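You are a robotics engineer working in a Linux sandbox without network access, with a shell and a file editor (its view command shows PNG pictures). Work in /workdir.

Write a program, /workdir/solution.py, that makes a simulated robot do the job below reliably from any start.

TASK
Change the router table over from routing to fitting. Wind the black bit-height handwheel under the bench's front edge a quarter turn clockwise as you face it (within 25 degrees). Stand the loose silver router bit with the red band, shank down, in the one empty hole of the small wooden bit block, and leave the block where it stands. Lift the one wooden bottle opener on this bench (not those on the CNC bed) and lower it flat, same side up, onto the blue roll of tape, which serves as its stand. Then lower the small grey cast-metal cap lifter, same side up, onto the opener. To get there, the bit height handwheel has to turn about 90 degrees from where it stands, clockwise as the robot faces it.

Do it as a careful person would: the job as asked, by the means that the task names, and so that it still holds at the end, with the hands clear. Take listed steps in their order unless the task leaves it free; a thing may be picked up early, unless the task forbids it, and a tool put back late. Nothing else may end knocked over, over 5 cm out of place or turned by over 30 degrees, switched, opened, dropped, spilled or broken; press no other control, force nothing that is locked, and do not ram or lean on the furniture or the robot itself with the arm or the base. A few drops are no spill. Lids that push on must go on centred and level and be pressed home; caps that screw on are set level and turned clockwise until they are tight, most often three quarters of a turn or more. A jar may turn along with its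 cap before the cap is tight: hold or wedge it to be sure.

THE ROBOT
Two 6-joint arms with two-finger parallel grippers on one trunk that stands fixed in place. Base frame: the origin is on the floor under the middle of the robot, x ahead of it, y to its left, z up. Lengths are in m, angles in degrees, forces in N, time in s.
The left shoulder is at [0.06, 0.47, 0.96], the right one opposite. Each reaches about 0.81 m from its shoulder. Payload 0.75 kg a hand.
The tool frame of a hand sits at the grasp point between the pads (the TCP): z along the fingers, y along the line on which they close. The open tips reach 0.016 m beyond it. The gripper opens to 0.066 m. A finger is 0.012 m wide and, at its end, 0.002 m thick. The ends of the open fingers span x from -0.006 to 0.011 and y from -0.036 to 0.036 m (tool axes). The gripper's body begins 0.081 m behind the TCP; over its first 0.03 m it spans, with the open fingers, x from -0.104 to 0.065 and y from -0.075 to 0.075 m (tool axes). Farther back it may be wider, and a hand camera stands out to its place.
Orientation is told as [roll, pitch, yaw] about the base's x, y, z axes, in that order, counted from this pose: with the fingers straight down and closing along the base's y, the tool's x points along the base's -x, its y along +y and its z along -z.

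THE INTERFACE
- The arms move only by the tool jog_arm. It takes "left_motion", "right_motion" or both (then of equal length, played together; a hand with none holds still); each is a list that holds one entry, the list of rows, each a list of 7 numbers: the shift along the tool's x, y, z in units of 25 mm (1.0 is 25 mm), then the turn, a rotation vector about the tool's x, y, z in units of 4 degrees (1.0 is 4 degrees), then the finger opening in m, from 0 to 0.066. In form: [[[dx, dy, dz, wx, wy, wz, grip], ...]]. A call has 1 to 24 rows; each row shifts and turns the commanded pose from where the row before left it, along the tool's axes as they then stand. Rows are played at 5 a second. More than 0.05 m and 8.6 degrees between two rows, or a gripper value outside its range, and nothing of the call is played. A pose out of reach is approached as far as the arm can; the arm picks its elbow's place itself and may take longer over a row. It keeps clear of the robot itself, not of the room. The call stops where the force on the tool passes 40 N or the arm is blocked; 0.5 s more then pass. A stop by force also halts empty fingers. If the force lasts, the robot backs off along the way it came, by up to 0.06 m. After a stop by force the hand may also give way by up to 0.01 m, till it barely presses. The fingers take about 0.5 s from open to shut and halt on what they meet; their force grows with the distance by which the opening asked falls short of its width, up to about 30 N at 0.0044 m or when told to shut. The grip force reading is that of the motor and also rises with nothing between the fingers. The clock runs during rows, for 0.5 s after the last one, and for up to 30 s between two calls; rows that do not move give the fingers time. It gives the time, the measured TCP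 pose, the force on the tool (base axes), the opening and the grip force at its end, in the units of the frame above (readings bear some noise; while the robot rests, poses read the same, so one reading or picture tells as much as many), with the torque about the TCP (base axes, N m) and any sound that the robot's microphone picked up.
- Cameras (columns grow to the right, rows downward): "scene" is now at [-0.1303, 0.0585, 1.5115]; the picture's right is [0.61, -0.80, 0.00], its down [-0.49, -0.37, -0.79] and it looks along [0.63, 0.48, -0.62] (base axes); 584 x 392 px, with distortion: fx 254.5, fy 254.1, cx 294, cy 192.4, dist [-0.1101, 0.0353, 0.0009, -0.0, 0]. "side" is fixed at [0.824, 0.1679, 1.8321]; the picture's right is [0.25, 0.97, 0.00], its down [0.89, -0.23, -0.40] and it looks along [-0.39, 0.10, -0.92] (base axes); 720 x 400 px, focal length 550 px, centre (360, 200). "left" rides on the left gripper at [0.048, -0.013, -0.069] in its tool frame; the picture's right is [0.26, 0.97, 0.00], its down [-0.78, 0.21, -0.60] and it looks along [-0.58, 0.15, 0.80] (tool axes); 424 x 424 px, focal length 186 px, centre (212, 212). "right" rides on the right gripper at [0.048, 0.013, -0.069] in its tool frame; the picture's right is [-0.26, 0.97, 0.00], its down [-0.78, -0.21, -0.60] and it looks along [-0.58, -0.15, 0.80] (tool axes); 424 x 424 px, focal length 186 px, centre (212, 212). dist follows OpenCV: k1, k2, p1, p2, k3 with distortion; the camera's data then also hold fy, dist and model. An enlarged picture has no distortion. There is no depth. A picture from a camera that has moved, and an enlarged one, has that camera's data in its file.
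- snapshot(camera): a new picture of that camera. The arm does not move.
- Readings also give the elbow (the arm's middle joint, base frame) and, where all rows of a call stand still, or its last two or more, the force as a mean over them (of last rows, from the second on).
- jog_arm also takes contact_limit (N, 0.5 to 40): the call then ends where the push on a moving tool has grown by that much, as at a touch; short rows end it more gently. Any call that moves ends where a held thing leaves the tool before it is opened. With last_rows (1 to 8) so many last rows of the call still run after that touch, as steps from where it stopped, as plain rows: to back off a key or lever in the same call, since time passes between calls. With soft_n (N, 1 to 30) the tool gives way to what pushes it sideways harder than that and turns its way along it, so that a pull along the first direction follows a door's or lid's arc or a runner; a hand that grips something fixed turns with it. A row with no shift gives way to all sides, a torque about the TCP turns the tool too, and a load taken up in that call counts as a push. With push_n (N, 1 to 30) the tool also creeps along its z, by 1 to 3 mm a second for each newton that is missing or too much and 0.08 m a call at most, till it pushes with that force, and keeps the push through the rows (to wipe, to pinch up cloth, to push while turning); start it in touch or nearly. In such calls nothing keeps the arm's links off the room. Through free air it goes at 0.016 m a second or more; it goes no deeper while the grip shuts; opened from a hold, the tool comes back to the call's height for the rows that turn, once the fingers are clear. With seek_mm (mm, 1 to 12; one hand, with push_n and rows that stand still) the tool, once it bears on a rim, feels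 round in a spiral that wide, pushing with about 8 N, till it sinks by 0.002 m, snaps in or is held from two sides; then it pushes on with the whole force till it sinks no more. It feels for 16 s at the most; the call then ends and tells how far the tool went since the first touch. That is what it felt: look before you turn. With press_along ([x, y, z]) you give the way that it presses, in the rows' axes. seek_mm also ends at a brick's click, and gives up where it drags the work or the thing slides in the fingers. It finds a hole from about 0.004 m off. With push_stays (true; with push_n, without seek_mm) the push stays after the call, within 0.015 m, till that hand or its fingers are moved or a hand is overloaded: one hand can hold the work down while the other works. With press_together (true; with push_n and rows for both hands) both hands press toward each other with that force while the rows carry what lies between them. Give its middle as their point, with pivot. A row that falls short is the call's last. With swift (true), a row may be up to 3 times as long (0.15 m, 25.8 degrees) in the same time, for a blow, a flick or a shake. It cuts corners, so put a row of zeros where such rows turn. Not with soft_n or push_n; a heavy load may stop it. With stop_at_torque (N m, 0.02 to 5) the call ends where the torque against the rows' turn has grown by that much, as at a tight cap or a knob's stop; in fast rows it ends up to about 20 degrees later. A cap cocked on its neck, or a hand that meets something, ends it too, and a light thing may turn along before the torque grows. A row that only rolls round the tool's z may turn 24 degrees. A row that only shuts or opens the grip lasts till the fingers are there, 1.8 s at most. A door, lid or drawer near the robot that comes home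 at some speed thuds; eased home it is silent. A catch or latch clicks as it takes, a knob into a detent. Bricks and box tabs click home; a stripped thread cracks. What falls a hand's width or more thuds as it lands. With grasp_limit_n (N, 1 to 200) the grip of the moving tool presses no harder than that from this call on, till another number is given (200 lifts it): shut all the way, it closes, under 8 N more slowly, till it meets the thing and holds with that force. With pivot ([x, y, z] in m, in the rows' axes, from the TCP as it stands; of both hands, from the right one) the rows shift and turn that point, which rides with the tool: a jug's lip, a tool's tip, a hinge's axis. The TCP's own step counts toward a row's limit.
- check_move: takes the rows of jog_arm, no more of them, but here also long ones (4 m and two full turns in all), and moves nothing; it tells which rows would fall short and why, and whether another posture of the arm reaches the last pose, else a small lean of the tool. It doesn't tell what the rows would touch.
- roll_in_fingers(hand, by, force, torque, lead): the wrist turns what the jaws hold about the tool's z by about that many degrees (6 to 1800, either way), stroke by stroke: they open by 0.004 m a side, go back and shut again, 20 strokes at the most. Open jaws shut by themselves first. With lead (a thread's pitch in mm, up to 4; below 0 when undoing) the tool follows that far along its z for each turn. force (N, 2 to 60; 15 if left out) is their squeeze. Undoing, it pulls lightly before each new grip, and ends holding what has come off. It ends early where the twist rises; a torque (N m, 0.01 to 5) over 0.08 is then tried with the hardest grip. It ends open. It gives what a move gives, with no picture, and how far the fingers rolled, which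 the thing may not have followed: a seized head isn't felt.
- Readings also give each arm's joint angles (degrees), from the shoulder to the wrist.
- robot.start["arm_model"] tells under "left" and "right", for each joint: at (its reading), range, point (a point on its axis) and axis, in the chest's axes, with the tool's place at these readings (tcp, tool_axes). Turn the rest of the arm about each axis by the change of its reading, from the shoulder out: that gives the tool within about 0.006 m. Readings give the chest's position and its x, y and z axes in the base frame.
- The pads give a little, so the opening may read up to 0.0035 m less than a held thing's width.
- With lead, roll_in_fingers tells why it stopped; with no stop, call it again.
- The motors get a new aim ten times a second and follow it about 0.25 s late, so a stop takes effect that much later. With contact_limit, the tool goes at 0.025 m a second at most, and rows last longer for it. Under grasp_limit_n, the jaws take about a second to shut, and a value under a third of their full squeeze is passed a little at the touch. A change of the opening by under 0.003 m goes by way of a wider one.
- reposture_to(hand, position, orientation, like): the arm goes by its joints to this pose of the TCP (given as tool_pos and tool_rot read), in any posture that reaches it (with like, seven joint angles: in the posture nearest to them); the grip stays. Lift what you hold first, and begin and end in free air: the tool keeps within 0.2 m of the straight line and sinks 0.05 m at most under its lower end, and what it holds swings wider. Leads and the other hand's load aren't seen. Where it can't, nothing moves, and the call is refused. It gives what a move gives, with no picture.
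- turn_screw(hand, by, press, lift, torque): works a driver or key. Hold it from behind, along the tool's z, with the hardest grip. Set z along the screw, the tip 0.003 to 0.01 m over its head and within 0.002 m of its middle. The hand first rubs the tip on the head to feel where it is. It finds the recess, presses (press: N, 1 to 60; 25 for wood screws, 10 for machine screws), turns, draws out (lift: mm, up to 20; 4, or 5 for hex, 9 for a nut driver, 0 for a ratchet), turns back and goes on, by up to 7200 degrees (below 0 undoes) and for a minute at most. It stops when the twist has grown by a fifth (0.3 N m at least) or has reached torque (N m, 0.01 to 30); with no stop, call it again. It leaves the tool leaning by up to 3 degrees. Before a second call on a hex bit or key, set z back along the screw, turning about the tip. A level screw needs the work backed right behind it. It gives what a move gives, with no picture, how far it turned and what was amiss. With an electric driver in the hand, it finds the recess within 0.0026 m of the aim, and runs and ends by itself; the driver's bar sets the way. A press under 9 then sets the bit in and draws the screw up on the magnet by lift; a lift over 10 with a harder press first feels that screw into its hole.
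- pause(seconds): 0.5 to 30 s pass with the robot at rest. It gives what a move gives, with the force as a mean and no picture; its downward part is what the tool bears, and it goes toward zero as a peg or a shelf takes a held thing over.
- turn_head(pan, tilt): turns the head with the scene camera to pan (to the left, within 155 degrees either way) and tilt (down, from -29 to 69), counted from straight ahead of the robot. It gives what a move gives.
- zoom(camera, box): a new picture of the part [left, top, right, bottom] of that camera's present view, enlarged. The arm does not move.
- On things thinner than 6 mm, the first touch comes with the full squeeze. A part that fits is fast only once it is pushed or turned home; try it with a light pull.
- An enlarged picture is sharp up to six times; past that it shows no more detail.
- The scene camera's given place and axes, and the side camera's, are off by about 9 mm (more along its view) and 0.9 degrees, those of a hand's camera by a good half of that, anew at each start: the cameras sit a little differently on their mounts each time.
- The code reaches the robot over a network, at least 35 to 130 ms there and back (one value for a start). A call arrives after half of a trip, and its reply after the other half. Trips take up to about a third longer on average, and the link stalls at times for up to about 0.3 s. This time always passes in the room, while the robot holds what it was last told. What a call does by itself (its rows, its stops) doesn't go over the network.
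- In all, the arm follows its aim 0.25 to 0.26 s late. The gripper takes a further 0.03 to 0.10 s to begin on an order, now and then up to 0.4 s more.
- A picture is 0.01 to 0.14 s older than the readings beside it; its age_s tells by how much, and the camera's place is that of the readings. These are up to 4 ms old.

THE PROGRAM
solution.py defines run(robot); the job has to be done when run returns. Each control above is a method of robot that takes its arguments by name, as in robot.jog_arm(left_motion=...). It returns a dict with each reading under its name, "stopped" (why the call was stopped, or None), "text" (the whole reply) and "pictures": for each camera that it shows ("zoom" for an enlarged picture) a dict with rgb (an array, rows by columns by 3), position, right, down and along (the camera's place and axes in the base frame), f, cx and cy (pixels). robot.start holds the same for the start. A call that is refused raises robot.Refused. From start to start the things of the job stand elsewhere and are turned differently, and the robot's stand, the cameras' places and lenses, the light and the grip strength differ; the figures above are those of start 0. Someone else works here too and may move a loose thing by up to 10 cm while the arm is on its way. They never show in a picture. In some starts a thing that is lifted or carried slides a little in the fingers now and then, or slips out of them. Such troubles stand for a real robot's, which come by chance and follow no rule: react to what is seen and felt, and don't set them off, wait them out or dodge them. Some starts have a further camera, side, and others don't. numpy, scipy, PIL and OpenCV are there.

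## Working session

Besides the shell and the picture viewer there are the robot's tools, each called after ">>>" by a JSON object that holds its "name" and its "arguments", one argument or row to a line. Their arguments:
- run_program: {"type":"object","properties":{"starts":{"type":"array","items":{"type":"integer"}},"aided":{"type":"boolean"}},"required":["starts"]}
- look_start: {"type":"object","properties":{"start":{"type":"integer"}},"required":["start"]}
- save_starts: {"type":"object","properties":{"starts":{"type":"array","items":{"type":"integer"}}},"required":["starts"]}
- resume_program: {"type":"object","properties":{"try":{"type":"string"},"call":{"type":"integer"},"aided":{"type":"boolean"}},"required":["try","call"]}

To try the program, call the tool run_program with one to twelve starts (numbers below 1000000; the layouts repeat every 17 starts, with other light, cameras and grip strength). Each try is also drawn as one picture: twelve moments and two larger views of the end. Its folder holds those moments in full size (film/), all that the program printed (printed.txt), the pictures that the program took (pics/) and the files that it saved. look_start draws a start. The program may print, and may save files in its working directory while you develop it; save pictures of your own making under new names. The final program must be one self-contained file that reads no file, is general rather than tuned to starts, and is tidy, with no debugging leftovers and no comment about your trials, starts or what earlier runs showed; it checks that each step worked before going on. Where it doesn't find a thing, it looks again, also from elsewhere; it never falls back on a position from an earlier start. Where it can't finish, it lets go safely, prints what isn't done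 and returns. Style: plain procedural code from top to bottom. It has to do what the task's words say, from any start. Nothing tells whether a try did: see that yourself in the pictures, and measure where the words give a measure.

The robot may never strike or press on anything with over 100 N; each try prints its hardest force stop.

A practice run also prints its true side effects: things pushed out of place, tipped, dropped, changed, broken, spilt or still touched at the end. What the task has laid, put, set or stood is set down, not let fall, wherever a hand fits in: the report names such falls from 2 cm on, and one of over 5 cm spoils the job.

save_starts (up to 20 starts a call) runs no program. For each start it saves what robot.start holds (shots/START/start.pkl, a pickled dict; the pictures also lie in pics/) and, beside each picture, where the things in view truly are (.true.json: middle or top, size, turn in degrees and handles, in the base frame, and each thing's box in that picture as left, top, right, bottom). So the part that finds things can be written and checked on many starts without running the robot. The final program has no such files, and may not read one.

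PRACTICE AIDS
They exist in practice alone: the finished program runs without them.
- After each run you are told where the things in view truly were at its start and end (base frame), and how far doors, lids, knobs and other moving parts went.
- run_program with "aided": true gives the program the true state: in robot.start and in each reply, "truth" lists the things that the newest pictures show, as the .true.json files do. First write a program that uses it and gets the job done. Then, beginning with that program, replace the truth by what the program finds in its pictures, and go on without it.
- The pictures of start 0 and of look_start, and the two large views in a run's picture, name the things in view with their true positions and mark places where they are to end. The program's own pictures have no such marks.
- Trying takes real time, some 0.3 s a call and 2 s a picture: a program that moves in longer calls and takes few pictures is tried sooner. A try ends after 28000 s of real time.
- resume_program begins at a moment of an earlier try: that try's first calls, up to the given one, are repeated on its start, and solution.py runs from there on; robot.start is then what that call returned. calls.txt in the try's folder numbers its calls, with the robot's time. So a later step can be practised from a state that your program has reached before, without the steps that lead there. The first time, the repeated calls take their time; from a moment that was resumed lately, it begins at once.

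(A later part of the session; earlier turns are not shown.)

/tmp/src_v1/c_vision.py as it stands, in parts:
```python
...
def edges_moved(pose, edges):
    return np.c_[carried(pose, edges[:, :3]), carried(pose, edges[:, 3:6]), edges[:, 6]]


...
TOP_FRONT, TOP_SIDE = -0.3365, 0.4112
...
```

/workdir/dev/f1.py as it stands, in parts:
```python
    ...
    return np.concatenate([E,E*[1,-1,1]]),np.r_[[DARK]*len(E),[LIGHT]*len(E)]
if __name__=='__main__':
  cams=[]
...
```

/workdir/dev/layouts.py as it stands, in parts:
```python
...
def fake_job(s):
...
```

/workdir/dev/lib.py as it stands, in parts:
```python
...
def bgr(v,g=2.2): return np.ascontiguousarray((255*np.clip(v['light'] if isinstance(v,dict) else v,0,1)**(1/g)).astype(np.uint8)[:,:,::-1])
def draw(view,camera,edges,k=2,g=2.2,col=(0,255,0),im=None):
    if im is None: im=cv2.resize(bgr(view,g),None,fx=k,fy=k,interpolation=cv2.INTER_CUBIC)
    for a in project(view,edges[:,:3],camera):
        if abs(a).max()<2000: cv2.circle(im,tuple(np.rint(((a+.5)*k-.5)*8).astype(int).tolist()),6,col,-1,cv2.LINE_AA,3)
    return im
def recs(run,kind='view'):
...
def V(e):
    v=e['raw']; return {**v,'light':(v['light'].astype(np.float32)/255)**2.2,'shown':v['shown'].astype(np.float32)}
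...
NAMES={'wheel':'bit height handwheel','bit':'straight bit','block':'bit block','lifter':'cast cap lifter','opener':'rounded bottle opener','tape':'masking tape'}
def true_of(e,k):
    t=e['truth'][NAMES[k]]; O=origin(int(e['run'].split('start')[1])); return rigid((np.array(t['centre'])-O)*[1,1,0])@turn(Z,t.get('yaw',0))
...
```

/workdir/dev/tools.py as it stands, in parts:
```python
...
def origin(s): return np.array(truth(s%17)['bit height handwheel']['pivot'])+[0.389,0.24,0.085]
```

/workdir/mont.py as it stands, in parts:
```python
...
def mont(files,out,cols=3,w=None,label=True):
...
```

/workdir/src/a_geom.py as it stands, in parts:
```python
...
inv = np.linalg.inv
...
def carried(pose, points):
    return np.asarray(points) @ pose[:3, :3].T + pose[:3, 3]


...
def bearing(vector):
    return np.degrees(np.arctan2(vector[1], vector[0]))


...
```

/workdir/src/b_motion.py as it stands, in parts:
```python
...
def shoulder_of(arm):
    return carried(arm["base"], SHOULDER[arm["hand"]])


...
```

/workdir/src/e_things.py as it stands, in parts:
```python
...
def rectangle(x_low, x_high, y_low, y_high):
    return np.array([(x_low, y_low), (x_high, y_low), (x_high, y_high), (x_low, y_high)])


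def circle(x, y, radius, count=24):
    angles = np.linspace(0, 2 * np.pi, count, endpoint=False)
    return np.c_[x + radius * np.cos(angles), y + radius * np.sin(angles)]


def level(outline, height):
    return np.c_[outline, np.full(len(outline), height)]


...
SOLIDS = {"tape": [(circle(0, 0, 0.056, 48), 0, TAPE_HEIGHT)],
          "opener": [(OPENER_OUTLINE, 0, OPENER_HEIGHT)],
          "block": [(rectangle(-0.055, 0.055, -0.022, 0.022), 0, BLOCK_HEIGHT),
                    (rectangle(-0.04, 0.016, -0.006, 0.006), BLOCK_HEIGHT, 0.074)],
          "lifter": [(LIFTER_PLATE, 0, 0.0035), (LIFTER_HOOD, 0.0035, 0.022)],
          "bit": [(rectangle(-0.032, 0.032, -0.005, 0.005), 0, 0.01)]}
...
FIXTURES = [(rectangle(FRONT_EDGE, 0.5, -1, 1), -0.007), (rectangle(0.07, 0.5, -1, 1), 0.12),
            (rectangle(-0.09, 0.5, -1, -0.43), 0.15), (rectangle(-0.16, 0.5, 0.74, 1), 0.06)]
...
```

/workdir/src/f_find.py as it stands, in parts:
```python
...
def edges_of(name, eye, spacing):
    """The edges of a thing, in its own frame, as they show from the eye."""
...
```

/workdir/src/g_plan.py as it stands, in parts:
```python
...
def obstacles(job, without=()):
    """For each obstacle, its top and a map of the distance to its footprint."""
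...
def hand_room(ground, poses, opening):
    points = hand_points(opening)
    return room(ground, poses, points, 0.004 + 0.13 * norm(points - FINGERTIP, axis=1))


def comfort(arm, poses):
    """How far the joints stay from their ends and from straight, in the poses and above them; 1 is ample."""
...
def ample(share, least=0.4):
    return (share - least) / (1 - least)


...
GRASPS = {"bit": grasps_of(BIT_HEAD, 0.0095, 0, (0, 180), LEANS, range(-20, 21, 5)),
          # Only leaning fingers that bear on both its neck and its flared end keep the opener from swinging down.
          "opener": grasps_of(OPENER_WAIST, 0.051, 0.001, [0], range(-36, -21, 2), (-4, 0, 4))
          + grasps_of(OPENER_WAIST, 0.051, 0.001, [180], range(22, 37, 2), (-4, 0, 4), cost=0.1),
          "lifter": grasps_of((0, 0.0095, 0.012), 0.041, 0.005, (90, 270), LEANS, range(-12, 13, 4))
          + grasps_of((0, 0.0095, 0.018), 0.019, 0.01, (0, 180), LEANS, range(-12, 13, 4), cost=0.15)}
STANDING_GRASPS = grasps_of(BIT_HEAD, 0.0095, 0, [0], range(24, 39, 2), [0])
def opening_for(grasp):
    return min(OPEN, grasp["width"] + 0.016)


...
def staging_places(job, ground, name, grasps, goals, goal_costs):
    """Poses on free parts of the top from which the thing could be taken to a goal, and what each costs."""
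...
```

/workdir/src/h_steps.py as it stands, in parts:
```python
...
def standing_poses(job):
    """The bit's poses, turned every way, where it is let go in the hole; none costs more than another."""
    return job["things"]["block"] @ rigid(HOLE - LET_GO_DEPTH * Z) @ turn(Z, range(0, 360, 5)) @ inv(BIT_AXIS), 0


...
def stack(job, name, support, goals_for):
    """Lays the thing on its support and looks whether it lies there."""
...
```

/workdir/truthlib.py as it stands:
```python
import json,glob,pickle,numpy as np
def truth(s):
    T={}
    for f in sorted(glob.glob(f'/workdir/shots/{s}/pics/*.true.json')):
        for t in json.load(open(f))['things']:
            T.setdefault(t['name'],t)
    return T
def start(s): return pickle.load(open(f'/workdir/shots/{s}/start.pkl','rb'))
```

```bash
cd /workdir && cat dev/tools.py dev/layouts.py dev/pp.py dev/stub.py; nproc; grep -n "TIP\|match\|look " runs/020_start3/log.txt | tail -60
```

```text
import sys,json,glob,os
sys.path.insert(0,'/workdir'); sys.path.insert(0,'/workdir/dev')
import numpy as np, cv2
from truthlib import truth,start
from mont import mont
np.set_printoptions(precision=4,suppress=True,linewidth=160)
def load(f):
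    f=f.replace('.png','').replace('.json','')
    p=json.load(open(f+'.json'))
    for k in ('position','right','down','along','dist'):
        if k in p: p[k]=np.array(p[k],float)
    p['rgb']=np.ascontiguousarray(cv2.imread(f+'.png')[:,:,::-1]); p['file']=f
    return p
def origin(s): return np.array(truth(s%17)['bit height handwheel']['pivot'])+[0.389,0.24,0.085]
from lib import *
def fake_job(s):
    O=origin(s); t=truth(s)
    class Rb: pass
    rb=Rb(); rb.start=start(s)
    job=dict(robot=rb,arms=[new_arm(rb,h) for h in SIDE],base=rigid(-O),things={})
    for a in job['arms']: a['base']=job['base']; a['joints']=PARKED.copy(); a['command']=PARKED.copy()
    for k in SOLIDS:
        a=t.get(NAMES[k])
        job['things'][k]=rigid((np.array(a['centre'])-O)*[1,1,0])@turn(Z,a['yaw']-(90 if k=='bit' else 0)) if a else rigid((-0.255,-0.02,0))@turn(Z,-90)
    return job
from layouts import *
import lib
lib.log=lambda *a: print('   ',*[round(x,2) if isinstance(x,float) else str(x).replace('np.float64','').replace('array','') for x in a])
for s in range(17):
    job=fake_job(s); print(s); t=time.time()
    for a in job['arms']: a['calibrated']=True
    for k in ('bit','opener','lifter'):
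      for n in range(3):
        p,fin=plan_transfer(job,k,*((STANDING_GRASPS,*standing_poses(job)) if k=='bit' else (GRASPS[k],*(opener_goals if k=='opener' else lifter_goals)(job))))
        if not p: print('   FAIL',k); break
        job['things'][k]=p[2]
        if fin: break
      if k=='bit': del job['things']['bit']
    print('    %.1fs'%(time.time()-t))
N={'wheel':'bit height handwheel','bit':'straight bit','block':'bit block','lifter':'cast cap lifter','opener':'rounded bottle opener','tape':'masking tape'}
def ORIGIN(): return np.array(TRUTH[N['wheel']]['pivot'])+[0.389,0.24,0.085]
def tr(k):
    t=TRUTH[N[k]]; return k,np.array(t['centre'])-ORIGIN(),t.get('yaw'),t.get('tilt'),t.get('now')
def true_of(k):
    t=TRUTH[N[k]]; return rigid((np.array(t['centre'])-ORIGIN())*[1,1,0])@turn(Z,t['yaw']-(90 if k=='bit' else 0))
def begin(robot):
    robot=Spy(robot)
    job=dict(robot=robot,arms=[new_arm(robot,h) for h in SIDE],things={})
    for arm in job['arms']: park(arm)
    find_table(job); keep('scene',job['scene'],base=job['base'])
    return robot,job
2
368: 280  393.2   match block 1.0 1.0 [-0.0024  0.2351  0.0037] [ 0.0321 -0.0064  0.0013]
369: 280  393.2 TIP [ 0.6109 -0.317   4.8878] [-1.2404 -0.1638] [-0.4353  0.1515  0.3521  0.5182  0.5508 -0.692 ]
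371: 282  395.9   look right 341 0.6239 [-0.0579 -0.2332 -0.1593] [ 0.003  -0.0234  0.0442]
372: 283  395.9   match bit 0.9 0.0 [0.099  1.607  4.0992] [-2.9233  0.044   0.0084]
373: 286  406.4   look right 79 0.5921 [-0.2821 -0.1921  0.6438] [ 0.1055  0.0363 -0.0857]
374: 287  406.4   match bit 0.98 1.0 [-0.6073  0.2003 -1.4707] [ 0.8956  0.8916 -0.4298]
378: 294  422.1   match block 0.94 1.0 [-3.4611 -9.6149  0.    ] [ 0.      0.     -3.0192]
382: 297  422.1   match block 0.95 1.0 [ 0.0488 -0.0634  0.    ] [0.     0.     0.0074]
386: 301  431.3   look right 100 0.8889 [-0.2395  0.1613  0.0219] [ 0.0475 -0.0653 -0.0137]
394: 309  442.4   look right 80 0.6351 [ 0.1041  0.2964 -0.1207] [0.0461 0.0384 0.0025]
395: 310  442.4   match bit 1.0 1.0 [-0.0988  0.9737 -1.4947] [ 1.481   1.7852 -0.0817]
397: 313  452.4   look right 344 0.6453 [ 0.3959 -0.0968 -1.0024] [-0.1495  0.0756 -0.017 ]
398: 314  452.4   match bit 0.92 1.0 [-0.0298 -0.9055  0.2949] [ 0.9756  0.2547 -0.0441]
399: 314  452.4   match block 0.94 1.0 [ 0.122   1.0756 -0.1383] [ 0.0261  0.0309 -0.1563]
400: 314  452.4 TIP [ 0.924   2.2161 59.0116] [ 0.5191 -0.202 ] [-0.4206  0.3604 -0.0649  0.21    0.2325 -0.6024]
402: 316  458.1   look right 355 0.6231 [-0.0307  0.0386 -0.2662] [-0.0408 -0.1153  0.0483]
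403: 317  458.1   match bit 0.93 1.0 [ 0.0981 -1.0751  0.4813] [ 1.1755  0.1118 -0.0021]
404: 317  458.1   match block 0.99 1.0 [-0.003  -0.0502 -0.0104] [0.0675 0.0485 0.0118]
405: 317  458.1 TIP [-0.02    2.3743  3.5053] [ 0.8472 -0.2515] [-0.4026  0.2442  0.1491  0.2641  0.3105 -0.6553]
407: 319  460.6   look right 342 0.6289 [-0.1547 -0.0302  0.1565] [0.0039 0.0032 0.0704]
408: 320  460.6   match bit 0.95 1.0 [-0.1721  0.0572 -0.1952] [-1.1355  0.1524  0.0015]
409: 320  460.6   match block 0.99 1.0 [ 0.088   0.0144 -0.0108] [-0.011   0.0336  0.1111]
410: 320  460.6 TIP [-0.3111  2.2954 -0.1666] [-0.7401 -0.1019] [-0.4026  0.2442  0.1491  0.2641  0.3105 -0.6553]
412: 322  462.8   look right 352 0.6254 [0.0889 0.0217 0.1767] [-0.0171 -0.0141 -0.0183]
413: 323  462.8   match bit 0.95 1.0 [ 0.0533  0.2216 -0.0877] [-0.2579 -0.0224  0.0481]
414: 323  462.8   match block 0.99 1.0 [0.0501 0.0126 0.0725] [-0.0102 -0.0285 -0.0119]
415: 323  462.8 TIP [-1.1409  3.6467  1.5849] [-0.6082 -0.4771] [-0.4455  0.0344  0.4346  0.3645  0.5774 -0.7436]
417: 325  465.1   look right 357 0.6398 [-0.0251  0.075  -0.0239] [ 0.0257  0.0228 -0.0131]
418: 326  465.1   match bit 0.97 1.0 [-0.0099 -0.095  -0.0265] [-0.2965 -0.2426 -0.0099]
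419: 326  465.1   match block 0.99 1.0 [ 0.012   0.1591 -0.0049] [ 0.016  -0.0265 -0.0201]
420: 326  465.1 TIP [-1.3332  0.6693  4.0987] [-0.3644 -0.5164] [-0.5225 -0.0174  0.6059  0.3845  0.5967 -0.7714]
422: 328  467.6   look right 357 0.613 [ 0.1122  0.0042 -0.0309] [ 0.0034 -0.0181  0.0169]
423: 329  467.6   match bit 0.98 1.0 [-0.0732  0.7858 -0.2651] [-0.4076 -0.0537  0.027 ]
424: 329  467.6   match block 0.97 1.0 [ 0.0301 -0.037  -0.0553] [-0.0129  0.0187  0.0174]
425: 329  467.6 TIP [-1.5906 -0.4011 -0.5222] [-0.1744 -0.5255] [-0.5225 -0.0174  0.6059  0.3845  0.5967 -0.7714]
427: 331  469.8   look right 362 0.6402 [-0.1974  0.0738 -0.1212] [-0.0154  0.0046 -0.0376]
428: 332  469.8   match bit 0.94 1.0 [ 0.0829 -0.6897  0.2646] [ 0.5729  0.0553 -0.0021]
429: 332  469.8   match block 0.99 1.0 [-0.0192 -0.0248  0.    ] [-0.0007 -0.0004 -0.0015]
430: 332  469.8 TIP [-0.1462 -0.6037  3.5821] [ 0.5424 -0.0872] [-0.5662  0.013   0.4994  0.304   0.694  -0.6373]
432: 334  472.3   look right 358 0.6095 [-0.06    0.0461  0.2216] [-0.0087 -0.0177  0.0242]
433: 335  472.3   match bit 0.98 1.0 [ 0.024  -0.0929  1.4134] [ 9.5333  0.5686 -0.2237]
434: 335  472.3   match block 0.98 1.0 [-0.183  -0.2593  0.0719] [-0.0205 -0.024  -0.1497]
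435: 335  472.3 TIP [-4.8314 -1.3875 -3.4809] [9.3502 1.7441] [-0.5662  0.013   0.4994  0.304   0.694  -0.6373]
437: 337  477.0   look right 197 0.8763 [0.1751 0.114  0.143 ] [-0.0364 -0.0025 -0.0314]
438: 338  477.0   match bit 0.99 1.0 [ 0.2449 -1.759  -0.3856] [-7.7263 -0.2998  0.2196]
439: 338  477.0   match block 0.98 1.0 [-0.7114 -1.8184  0.2259] [-0.0227  0.0314 -0.4293]
440: 338  477.0 TIP [4.4683 1.0749 1.1815] [-8.0983 -0.9431] [-0.6106 -0.0745  0.4149  0.4068  0.8098 -0.7518]
442: 340  481.2   look right 325 0.6312 [-0.0376 -0.0798 -0.2162] [0.0335 0.0235 0.0458]
443: 341  481.2   match bit 0.93 1.0 [-0.0223  0.2086 -0.0936] [-0.0281 -0.0513  0.0134]
444: 341  481.2   match block 0.99 1.0 [ 0.0275 -0.0587 -0.2335] [ 0.0247 -0.0091 -0.0201]
445: 341  481.2 TIP [-0.3324 -0.5673  2.9577] [-0.1475  0.0373] [-0.6145 -0.1581  0.4526  0.3902  0.7475 -0.741 ]
447: 343  483.7   look right 315 0.6566 [0.1725 0.0341 0.0985] [ 0.0274  0.018  -0.029 ]
448: 344  483.7   match bit 0.93 1.0 [ 0.0505 -0.1411  0.6741] [ 4.3066  0.3485 -0.059 ]
449: 344  483.7   match block 0.98 1.0 [ 0.0459  0.1809 -0.0403] [-0.0171  0.0051 -0.0007]
450: 344  483.7 TIP [-1.7201 -0.7328 -2.0668] [4.3631 0.6504] [-0.6145 -0.1581  0.4526  0.3902  0.7475 -0.741 ]
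452: 346  486.9   look right 228 0.8084 [-0.1021 -0.1094 -0.2154] [-0.0455 -0.037   0.0146]
453: 347  486.9   match bit 0.74 1.0 [-0.0226  0.0187 -0.1272] [-0.9367 -0.023   0.0291]
454: 350  497.5   look right 76 0.6579 [-0.4769 -0.0534  0.6896] [ 0.1091  0.0474 -0.0373]
455: 351  497.5   match bit 0.98 1.0 [-1.34    0.9295 -1.8265] [ 4.4633  4.3751 -1.1685]
460: 359  515.3   match block 0.95 1.0 [-1.534  -4.8672  0.    ] [ 0.      0.     -0.9332]
```

View /workdir/start0/pics/000_scene.png

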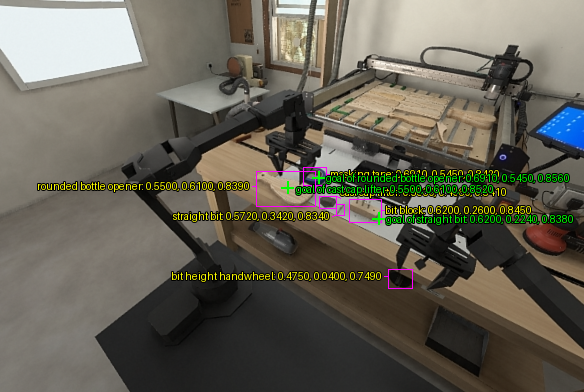

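```bash
cd /workdir && cat > dev/t.py <<'E'
from lib import *
R=[e for e in recs('020_start3') if e['tag']=='load bit' and e['call'] in (317,320,329,335,338,344)]
ims=[]
for e in R:
    im=bgr(V(e)); cv2.putText(im,str(e['call']),(5,15),0,0.5,(0,0,255),1); ims.append(im)
mont(ims,'v/a.png',3,420)
E
python3 dev/t.py; for s in 1 4 6 9 12 14; do echo $s; grep "TIP" runs/020_start$s/log.txt | head -14 | cut -c1-80; done
```

```text
1
4
  89  158.3 TIP [ 3.5938  0.955  61.0789] [ 0.2814 -0.307 ] [0. 0. 0. 0. 0. 0.]
  92  164.2 TIP [ 0.7391 -0.0542  3.1948] [-0.2042  0.0288] [-0.047   0.0736 -0.
  95  166.9 TIP [-0.1565 -0.0291 -5.3727] [ 0.5331 -0.0793] [-0.047   0.0736 -0.
 129  229.6 TIP [ 3.4192  0.4401 61.4494] [ 0.9039 -0.6154] [-0.1913  0.2877 -0.
 132  235.5 TIP [1.5121 0.2709 2.468 ] [-0.0069  0.3677] [-0.1645  0.2762 -0.223
 135  238.1 TIP [0.8923 0.5714 0.0626] [-0.0585 -0.0174] [-0.1645  0.2762 -0.223
 138  240.7 TIP [0.7196 0.7495 4.3926] [ 0.347  -0.4603] [-0.1654  0.3667 -0.367
 141  243.4 TIP [-3.6979  2.1801 -3.4928] [ 9.4506 -4.046 ] [-0.1654  0.3667 -0.
 144  248.9 TIP [ 2.2559 -0.7197  1.7289] [-9.6462  4.2205] [-0.1404  0.4033 -0.
 147  254.3 TIP [ 0.9684  0.3    -5.4974] [-1.1913  0.6416] [-0.1404  0.4033 -0.
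 179  313.5 TIP [ 2.4359  0.7079 60.9253] [ 0.9234 -0.1955] [-0.1404  0.4033 -0.
 182  319.4 TIP [0.8497 2.3393 4.2437] [0.0036 0.1283] [-0.0848  0.3088 -0.2429 
 185  322.1 TIP [-1.1289  2.9192  0.1415] [ 0.4129 -0.114 ] [-0.0848  0.3088 -0.
 188  324.6 TIP [-0.2475  1.5888  2.0137] [0.1811 0.0174] [-0.1016  0.0963 -0.02
6
  90  159.5 TIP [ 2.5606  1.5778 54.9168] [-0.6747 -0.1242] [ 0.0174  0.2419 -0.
  93  165.1 TIP [0.65   1.5412 3.3327] [1.1031 0.1363] [-0.0183  0.171  -0.1719 
  96  167.7 TIP [ 1.0086  1.2161 -0.1018] [0.5345 0.5951] [-0.0183  0.171  -0.17
  99  170.1 TIP [2.8076 1.0969 2.9478] [0.1235 0.0564] [ 0.0142  0.2722 -0.4155 
 102  172.7 TIP [ 1.4997 -0.4224  2.2451] [ 0.0008 -0.0425] [ 0.0096  0.3289 -0.
 134  230.9 TIP [ 5.1026 -7.8032 56.0879] [-0.8449  0.1042] [ 0.0096  0.3289 -0.
 137  236.5 TIP [-0.2069  0.5957  5.1665] [-0.7524 -0.2691] [-0.0806  0.1625 -0.
 140  239.3 TIP [-4.1635 -1.0502 -3.2787] [5.2762 2.0531] [-0.0806  0.1625 -0.10
 143  243.1 TIP [2.2258 2.5828 6.3966] [-3.3773 -1.2359] [-0.0356  0.0128  0.341
 146  246.4 TIP [-0.2185 -1.9216  1.7002] [-0.8899 -0.1239] [-0.1206  0.0479  0.
 149  249.0 TIP [-1.4248 -0.8373 -2.1431] [1.6797 0.5922] [-0.1206  0.0479  0.08
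 182  309.6 TIP [ 2.45   -1.0045 56.2025] [-0.5137 -0.1844] [-0.0455  0.0937  0.
 185  315.2 TIP [0.391  1.3348 2.2411] [1.0399 0.7536] [-0.0743  0.0392  0.2012 
 188  317.8 TIP [ 1.732   1.6775 -0.2499] [-1.5218 -0.3864] [-0.0743  0.0392  0.
9
  83  135.5 TIP [ -6.0235 -13.1486  60.9527] [-0.569   0.6655] [-0.0201 -0.1895 
  87  142.2 TIP [-0.5462 -2.9989 -0.0564] [-0.0082 -0.1603] [-0.0621 -0.0567 -0.
  90  144.6 TIP [ 1.1606 -2.0016  6.531 ] [-0.3174  0.3583] [-0.0282  0.2609 -0.
  93  147.4 TIP [-1.6653  0.7731 -2.1997] [ 2.575 -3.323] [-0.0282  0.2609 -0.64
  96  150.8 TIP [-1.6647  2.1185 -8.8279] [ 2.0749 -1.5422] [-0.0282  0.2609 -0.
  99  153.9 TIP [ 0.3715 -2.892   1.5491] [-4.5677  4.6752] [-0.0563  0.4953 -1.
 102  157.9 TIP [-1.7695 -0.9626  2.5955] [-0.2695  0.3575] [-0.1262  0.4938 -1.
 105  160.6 TIP [-1.5847  0.491  -0.0286] [0.519  0.2459] [-0.1262  0.4938 -1.  
 108  163.1 TIP [-0.1825 -0.1438  4.4078] [ 0.0248 -0.1429] [-0.1416  0.4192 -0.
 111  165.7 TIP [-1.3563 -0.6442 -0.0723] [ 0.2737 -0.0129] [-0.1416  0.4192 -0.
 114  168.2 TIP [-0.2072 -1.9274  1.7128] [0.4292 0.4395] [-0.1134  0.2325 -0.50
 117  170.6 TIP [-0.5813 -1.1699  0.0516] [0.3307 0.205 ] [-0.1134  0.2325 -0.50
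 120  173.1 TIP [-0.7047 -1.9164  1.5801] [0.3025 0.1542] [-0.0852  0.1488 -0.51
 123  175.5 TIP [-0.6362  0.3915 -1.7875] [ 1.0965 -1.7103] [-0.0852  0.1488 -0.
12
  84  150.1 TIP [ 0.436  -2.0581 58.0284] [ 1.133  -1.0132] [-0.08    0.3501 -0.
  87  155.9 TIP [-0.1394 -2.3537  2.0491] [ 0.0787 -0.316 ] [-0.1437  0.3506 -0.
  90  158.6 TIP [-1.6154 -0.1058 -0.0446] [ 0.3497 -0.1505] [-0.1437  0.3506 -0.
  93  161.1 TIP [-0.2204 -1.0585  0.0618] [ 0.23   -0.1218] [-0.1299  0.1812 -0.
  96  163.5 TIP [-0.6317 -1.4869  2.0694] [0.0886 0.1466] [-0.1527  0.1157 -0.59
  99  166.1 TIP [-1.0582 -0.7422  0.1216] [ 0.5215 -0.2181] [-0.1527  0.1157 -0.
 102  168.6 TIP [-0.2525 -1.3889  3.2706] [-0.0368  0.0383] [-0.1651  0.1132 -0.
 105  171.3 TIP [ 1.0604 -0.7108 -0.5104] [-2.0353  1.1634] [-0.1651  0.1132 -0.
 108  174.2 TIP [-1.8185  0.0163  4.7923] [ 2.0084 -1.3902] [-0.1324  0.0829 -0.
 111  177.0 TIP [-0.8656 -1.4018  0.1007] [ 0.67   -0.1039] [-0.1324  0.0829 -0.
 114  179.5 TIP [ 0.2271 -1.7654  3.0534] [0.0686 0.2511] [-0.0928  0.0973 -0.61
 117  182.1 TIP [-1.2236  0.339  -1.759 ] [ 3.6507 -2.3195] [-0.0928  0.0973 -0.
 120  185.4 TIP [ 0.1966 -0.3902 -9.2859] [-2.3539  1.7592] [-0.0928  0.0973 -0.
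 123  188.5 TIP [ -0.9948   0.4722 -14.9219] [ 1.2797 -0.8093] [-0.0928  0.0973 
14
  80  144.9 TIP [ 0.4277  0.4289 59.5695] [ 1.2197 -0.3304] [ 0.0286  0.3935 -0.
  83  150.9 TIP [-1.2088  0.9393  1.5408] [-0.3751  0.036 ] [-0.      0.1259 -0.
  86  153.6 TIP [-1.8073  1.1746  0.0331] [-0.0002  0.4309] [-0.      0.1259 -0.
  89  156.2 TIP [-0.2119 -0.8717  4.4795] [ 0.1702 -0.5149] [-0.0401  0.1425  0.
  92  158.9 TIP [-0.3494  0.8148  0.2394] [-0.1432 -0.0001] [-0.0401  0.1425  0.
  95  161.7 TIP [-0.1507  0.848   2.8711] [-0.0803 -0.1119] [-0.0147  0.0283  0.
  98  164.6 TIP [-3.0784  0.9871 -3.07  ] [ 4.8289 -1.3505] [-0.0147  0.0283  0.
 101  168.5 TIP [ 2.9184 -0.6205  4.2435] [-3.0852  0.6884] [-0.0017  0.0276  0.
 104  171.7 TIP [-2.0438  0.2678  4.762 ] [-0.4375 -0.041 ] [-0.0581 -0.0289  0.
 107  174.7 TIP [-2.2925 -0.5778  0.5914] [0.4934 0.3561] [-0.0581 -0.0289  0.37
 110  177.3 TIP [0.0203 0.6799 4.5036] [-0.6518  0.1742] [-0.0159  0.0255  0.357
 113  180.1 TIP [-2.0567  0.5351 -0.1543] [-0.5459  0.459 ] [-0.0159  0.0255  0.
 116  182.7 TIP [ 0.3438 -2.6746  3.9931] [ 1.0971 -0.3436] [-0.0738  0.1296  0.
 119  185.2 TIP [-0.254  -2.1545  0.4822] [0.0567 0.2427] [-0.1095 -0.0367  0.25
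```

View /workdir/v/a.png

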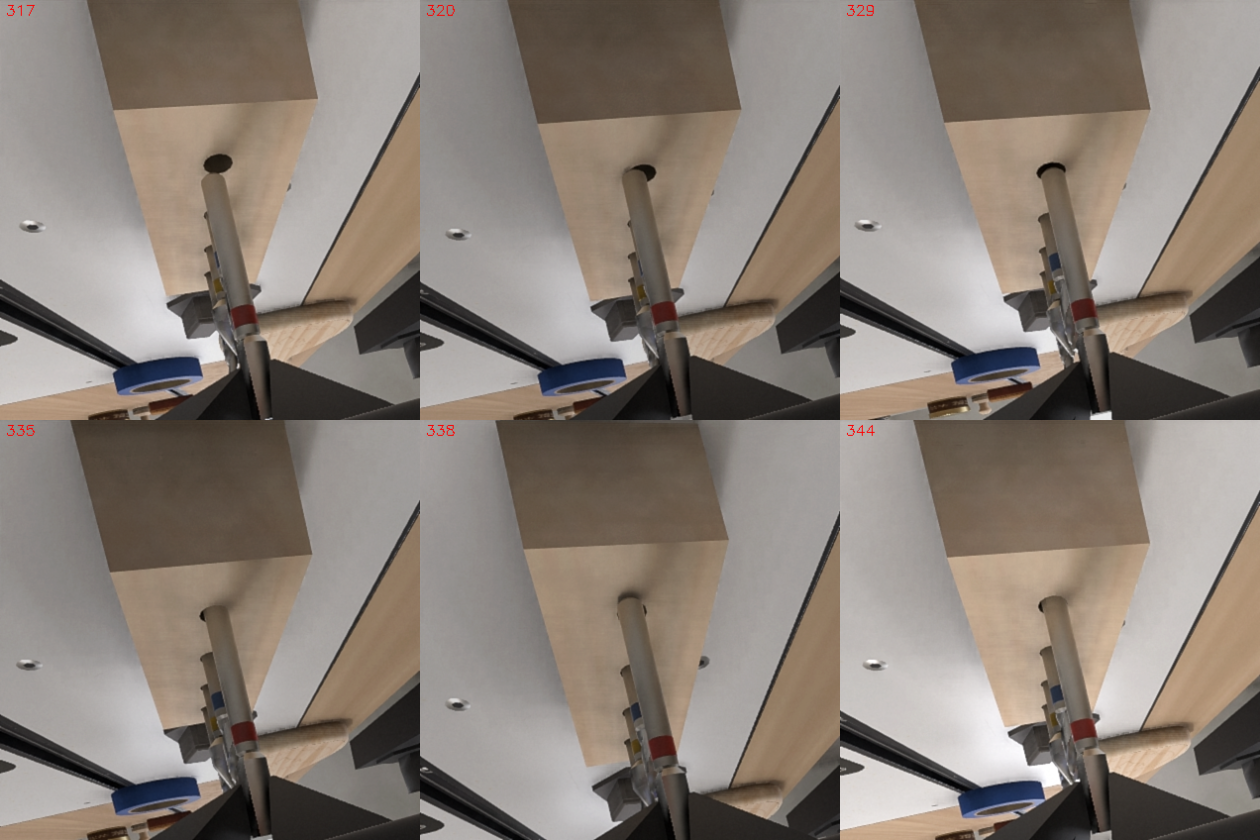

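```bash
cd /workdir && cat > dev/lay.py <<'E'
from layouts import *
def plot(job,extra=(),title=''):
    im=np.full((330,520,3),255,np.uint8)
    def P(p): p=np.asarray(p); return np.rint(np.stack([300-(p[...,1]-0.05)*330,(0.1-p[...,0])*330],-1)).astype(np.int32)
    for o,t in FIXTURES: cv2.polylines(im,[P(o)],True,(120,120,120))
    cv2.polylines(im,[P(rectangle(TOP_FRONT,0.07,-TOP_SIDE,TOP_SIDE))],True,(200,200,200))
    for k,T in list(job['things'].items())+list(extra):
        for o,_,_ in SOLIDS[k]: cv2.polylines(im,[P(carried(T,level(o,0)))],True,{'bit':(0,0,255),'tape':(255,0,0),'opener':(0,140,200)}.get(k,(0,0,0)))
    for a in job['arms']:
        c=tuple(P(shoulder_of(a)).tolist()); cv2.circle(im,c,4,(0,160,0),-1); cv2.circle(im,c,int(330*0.59),(150,220,150))
    cv2.putText(im,title,(5,25),0,0.8,(0,0,0),2); return im
if __name__=='__main__':
    mont([plot(fake_job(s),title=str(s)) for s in range(17)],'v/a.png',4,420)
E
python3 dev/lay.py
```

```text
(no output)
```

View /workdir/v/a.png

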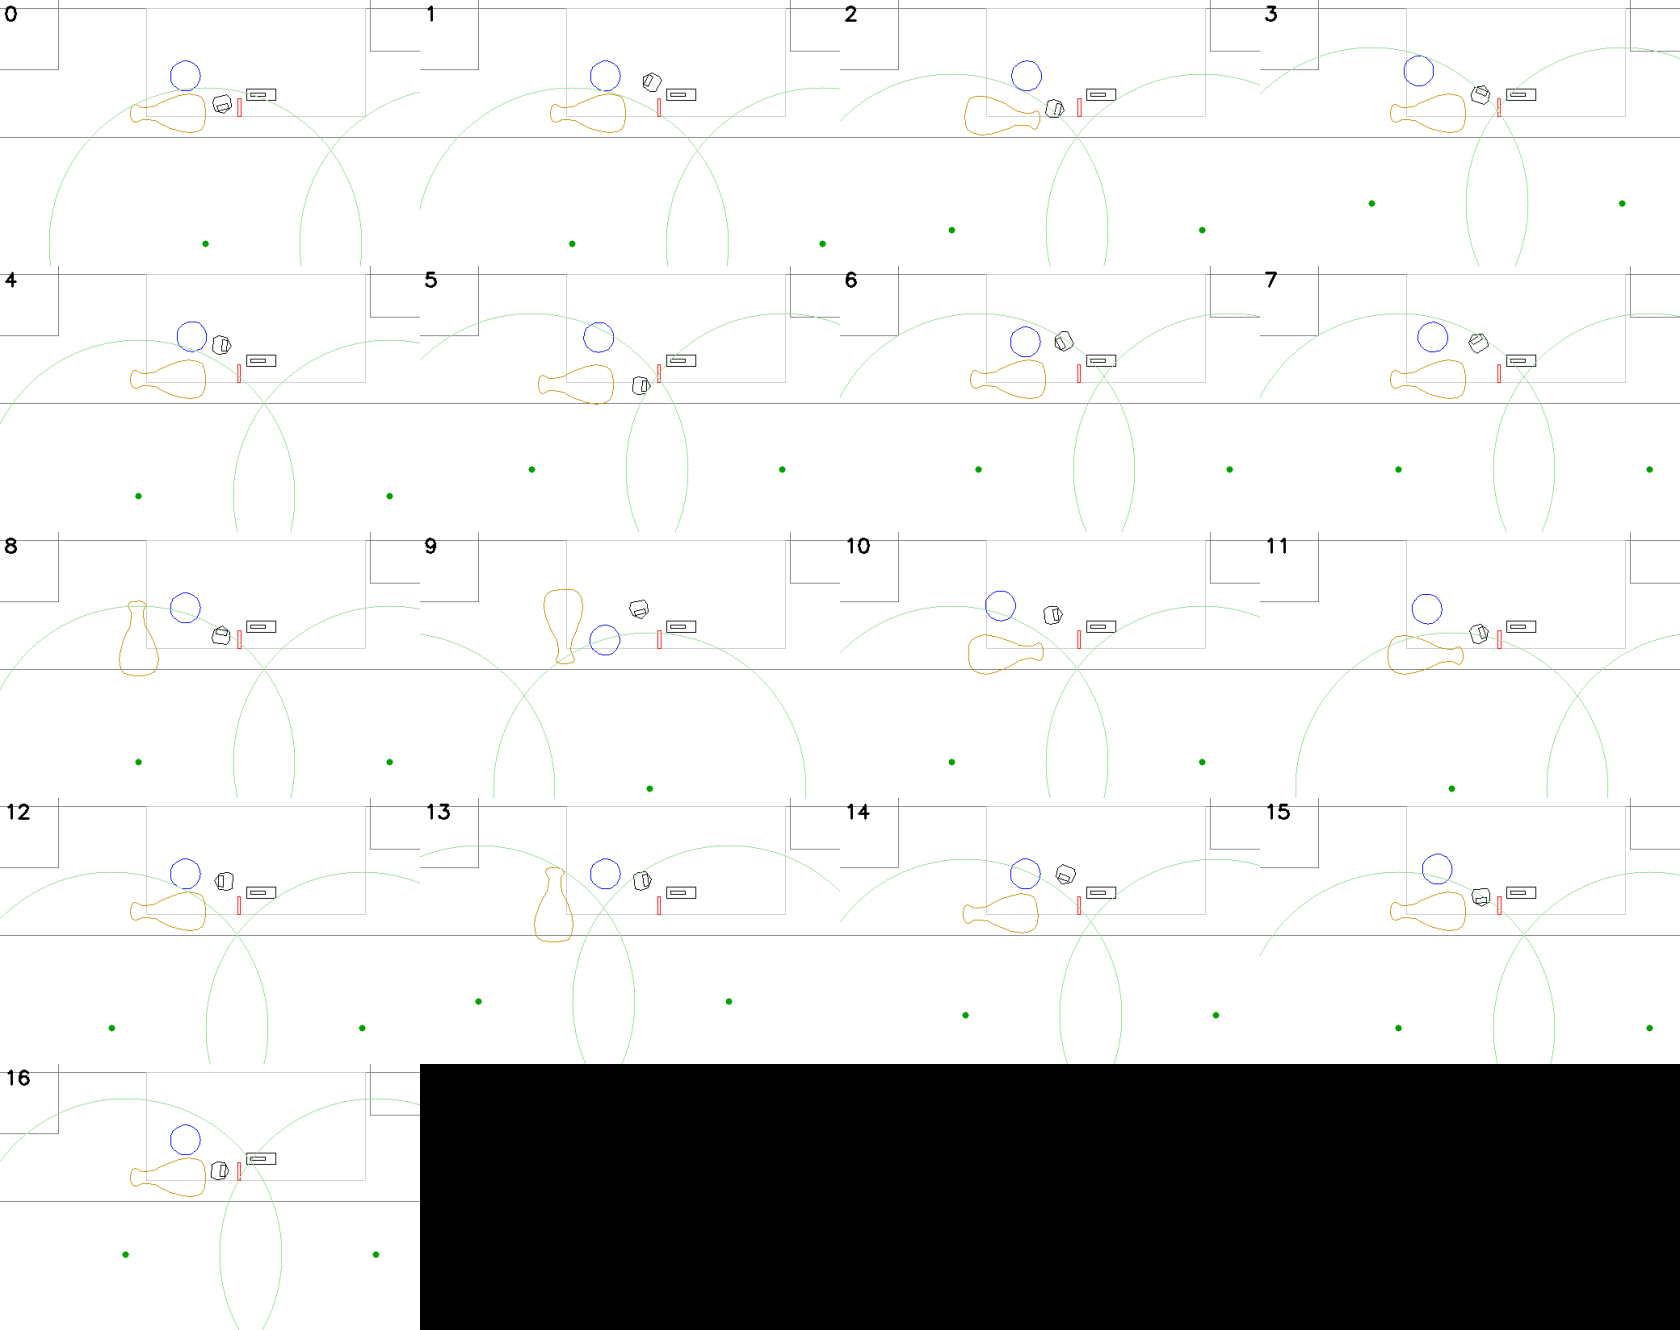

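```bash
cd /workdir && cat > dev/t.py <<'E'
from layouts import *
print([round(bearing(fake_job(s)['things']['bit'][:2,0])) for s in range(17)])
for s in (11,9,0):
    job=fake_job(s); name='bit'; g=obstacles(job,[name]); print(s,[shoulder_of(a) for a in job['arms']], job['things']['bit'][:3,3], job['things']['lifter'][:3,3])
    for a in job['arms']:
        out=[]
        for gr in GRASPS['bit']:
            st=job['things'][name]@gr['pose']; e=comfort(a,st)
            if e>0:
                r=hand_room(g,[st],opening_for(gr))
                if r>0.4: out.append((round(float(min(e,ample(r))),2),gr['tag']))
        out.sort(reverse=True); print(' ',a['hand'],len(out),out[:10])
    goals,gc=standing_poses(job)
    pl,c=staging_places(job,g,name,STANDING_GRASPS,goals,gc); print('  places',len(pl),[(p[:2,3].round(2).tolist(),round(bearing(p[:2,0])),round(float(k),2)) for p,k in zip(pl[:6],c)])
    for a in job['arms']:
      for gr in STANDING_GRASPS[::3]:
        ends=goals@gr['pose']; e=comfort(a,ends)
        if e.max()>0: print('  ',a['hand'],gr['tag'],[(round(bearing(-ends[k][:2,2])),round(float(e[k]),1),round(float(hand_room(g,[ends[k]],0.025)),1)) for k in range(0,72,3) if e[k]>0])
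E
python3 dev/t.py
```

```text
[0, 0, 0, 0, 0, 0, 0, 0, 0, 0, 0, 0, 0, 0, 0, 0, 0]
11 [array([-0.865,  0.24 ,  0.13 ]), array([-0.865, -0.7  ,  0.13 ])] [-0.303  0.062  0.   ] [-0.28   0.135  0.   ]
  left 61 [(0.94, (180, 35, 0)), (0.76, (180, 35, 5)), (0.62, (180, 40, 0)), (0.6, (0, -30, -10)), (0.6, (0, -35, -10)), (0.58, (0, -25, -10)), (0.57, (180, 35, 10)), (0.55, (180, 40, -5)), (0.55, (180, 35, -5)), (0.55, (180, 35, -10))]
  right 0 []
  places 0 []
   left (0, 24, 0) [(105, 0.9, -0.1), (120, 1.0, -0.1), (135, 0.6, -0.1), (165, 0.1, -0.1), (-180, 1.0, -0.1), (-165, 1.0, 0.3)]
   left (0, 30, 0) [(105, 0.6, 0.1), (120, 1.0, -0.1), (135, 0.6, -0.1), (165, 0.1, -0.1), (-180, 1.0, 0.3), (-165, 1.0, 0.3)]
   left (0, 36, 0) [(105, 0.3, 0.3), (120, 1.0, -0.1), (135, 0.8, -0.1), (150, 0.2, -0.1), (165, 0.4, -0.1), (-180, 1.0, 0.3), (-165, 1.0, 0.3)]
9 [array([-0.865,  1.04 ,  0.13 ]), array([-0.865,  0.1  ,  0.13 ])] [-0.303  0.062  0.   ] [-0.191  0.137  0.   ]
  left 0 []
  right 49 [(0.6, (0, -30, -10)), (0.58, (0, -25, -10)), (0.55, (0, -35, -10)), (0.51, (0, -20, -10)), (0.5, (0, -35, -5)), (0.42, (180, 35, -15)), (0.42, (0, -5, -15)), (0.42, (0, -10, -15)), (0.42, (0, -15, -10)), (0.42, (0, -15, -15))]
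  places 648 [([-0.27, -0.17], 120, 0.44), ([-0.3, -0.17], 105, 0.45), ([-0.32, 0.01], 90, 0.46), ([-0.32, -0.17], 90, 0.46), ([-0.32, 0.13], -90, 0.46), ([-0.27, -0.2], 120, 0.46)]
   right (0, 24, 0) [(105, 1.0, -0.1), (120, 1.0, -0.1), (135, 1.0, -0.1), (150, 0.5, -0.1), (-180, 0.4, -0.1), (-165, 1.0, 0.3), (-150, 1.0, 0.3), (-135, 1.0, 0.8)]
   right (0, 30, 0) [(105, 1.0, 0.1), (120, 1.0, -0.1), (135, 1.0, -0.1), (150, 0.3, -0.1), (-180, 0.3, 0.3), (-165, 1.0, 0.3), (-150, 1.0, 0.3), (-135, 1.0, 0.8)]
   right (0, 36, 0) [(105, 0.9, 0.3), (120, 1.0, -0.1), (135, 1.0, -0.1), (150, 0.4, -0.1), (-180, 0.3, 0.3), (-165, 1.0, 0.3), (-150, 1.0, 0.3), (-135, 1.0, 0.8)]
0 [array([-0.815,  0.19 ,  0.13 ]), array([-0.815, -0.75 ,  0.13 ])] [-0.303  0.062  0.   ] [-0.292  0.126  0.   ]
  left 54 [(0.55, (180, 35, -5)), (0.55, (180, 35, -10)), (0.53, (0, -40, 10)), (0.53, (0, -45, 10)), (0.46, (180, 35, 0)), (0.45, (180, 40, -10)), (0.45, (0, -40, 5)), (0.43, (180, 40, -5)), (0.42, (180, 35, -15)), (0.42, (0, 5, -15))]
  right 0 []
  places 663 [([-0.27, -0.2], 120, 0.22), ([-0.27, -0.23], 120, 0.22), ([-0.3, -0.2], 105, 0.22), ([-0.3, -0.23], 105, 0.22), ([-0.32, -0.23], 90, 0.23), ([-0.32, -0.2], 90, 0.23)]
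   left (0, 24, 0) [(90, 1.0, 0.7), (105, 1.0, -0.1), (120, 1.0, -0.1), (135, 0.9, -0.1), (-180, 1.0, -0.1), (-165, 1.0, 0.3), (-150, 1.0, 0.3), (-135, 0.9, 0.8)]
   left (0, 30, 0) [(90, 1.0, 0.9), (105, 1.0, 0.1), (120, 1.0, -0.1), (135, 0.7, -0.1), (-180, 0.9, 0.3), (-165, 1.0, 0.3), (-150, 1.0, 0.3), (-135, 0.8, 0.8)]
   left (0, 36, 0) [(90, 1.0, 1.0), (105, 1.0, 0.3), (120, 1.0, -0.1), (135, 0.7, -0.1), (-180, 0.9, 0.3), (-165, 1.0, 0.3), (-150, 1.0, 0.3), (-135, 0.7, 0.8)]
```

```bash
cd /workdir && grep -n "lifter" runs/020_start12/log.txt | cut -c1-170 | head -24; cat > dev/t.py <<'E'
from lib import *
R=recs('020_start12')
last=None
for e in R:
    t=e['truth'].get(NAMES['lifter'])
    if t and t['centre']!=last: print(e['call'],e['tag'],np.array(t['centre'])-origin(12),t['yaw']); last=t['centre']
ims=[]
for e in R:
    if e['tag']=='seek lifter' and e['call']>100:
        v=V(e); T=true_of(e,'lifter'); eye=carried(inv(T),v['pose'][:3,3])
        ims.append(draw(v,v['pose'],edges_moved(T,edges_of('lifter',eye,0.002)),1,3.0))
mont(ims[:6],'v/a.png',3,520)
E
python3 dev/t.py
```

```text
10:  17   18.4   candidate lifter 0.721 [-0.2125  0.12  ] 0
11:  17   18.4   candidate lifter 0.559 [-0.2175  0.115 ] 120
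12:  17   18.4   candidate lifter 0.542 [-0.21   0.115] -120
13:  17   18.4   candidate lifter 0.505 [-0.21   0.115] -144
14:  18   18.4   match lifter 0.92 1.0 [0.6923 1.597  0.    ] [ 0.      0.     -3.1812]
15:  18   18.4   match lifter 0.27 1.0 [ 0.5137 -0.683   0.    ] [ 0.      0.     -5.0367]
16:  18   18.4   match lifter 0.28 1.0 [-1.5483  3.5662  0.    ] [ 0.      0.     13.7075]
17:  18   18.4   match lifter 0.43 1.0 [-6.1081 -0.2417  0.    ] [ 0.      0.     -8.4393]
20:  19   18.4 things {'tape': (-0.1839, 0.2646, 0.0, -1), 'opener': (-0.3252, 0.3297, 0.0, -90), 'block': (-0.2553, -0.02, 0.0, -90), 'lifter': (-0.2118, 0.1216, 0.0, -3
34:  41   68.3 things {'tape': (-0.1839, 0.2646, 0.0, -1), 'opener': (-0.3252, 0.3297, 0.0, -90), 'block': (-0.2554, -0.02, 0.0, -90), 'lifter': (-0.2118, 0.1216, 0.0, -3
57:  68  120.9 things {'tape': (-0.1839, 0.2646, 0.0, -1), 'opener': (-0.3252, 0.3297, 0.0, -90), 'block': (-0.2553, -0.02, 0.0, -90), 'lifter': (-0.2118, 0.1216, 0.0, -3
141: 128  200.4 things {'tape': (-0.1839, 0.2646, 0.0, -1), 'opener': (-0.3252, 0.3297, 0.0, -90), 'block': (-0.2581, -0.0211, 0.0, -92), 'lifter': (-0.2118, 0.1216, 0.0,
145: 131  200.4 things {'tape': (-0.1839, 0.2646, 0.0, -1), 'opener': (-0.3254, 0.3296, 0.0, -90), 'block': (-0.2581, -0.0211, 0.0, -92), 'lifter': (-0.2118, 0.1216, 0.0,
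166: 159  247.3 things {'tape': (-0.1839, 0.2646, 0.0, -1), 'opener': (-0.2029, 0.2661, 0.025, -10), 'block': (-0.2581, -0.0211, 0.0, -92), 'lifter': (-0.2118, 0.1216, 0.
167: 160  247.3   match lifter 0.0 0.43 [0. 0. 0.] [0. 0. 0.]
169: 164  255.4   match lifter 0.0 0.42 [0. 0. 0.] [0. 0. 0.]
170: 166  255.4   candidate lifter 0.384 [-0.13    0.1675] 0
171: 166  255.4   candidate lifter 0.366 [-0.08  -0.115] -96
172: 166  255.4   candidate lifter 0.341 [-0.0825 -0.115 ] 12
173: 166  255.4   candidate lifter 0.341 [-0.1325  0.16  ] 168
174: 166  255.4   candidate lifter 0.318 [-0.13   0.165] -108
175: 166  255.4   candidate lifter 0.315 [-0.135   0.1625] 144
176: 166  255.4   candidate lifter 0.295 [-0.09  -0.115] 96
177: 166  255.4   candidate lifter 0.292 [-0.135   0.1625] 36
14 wide [-0.212  0.122  0.011] -3.0
46 confirm bit [-0.129  0.168  0.011] 0.0
```

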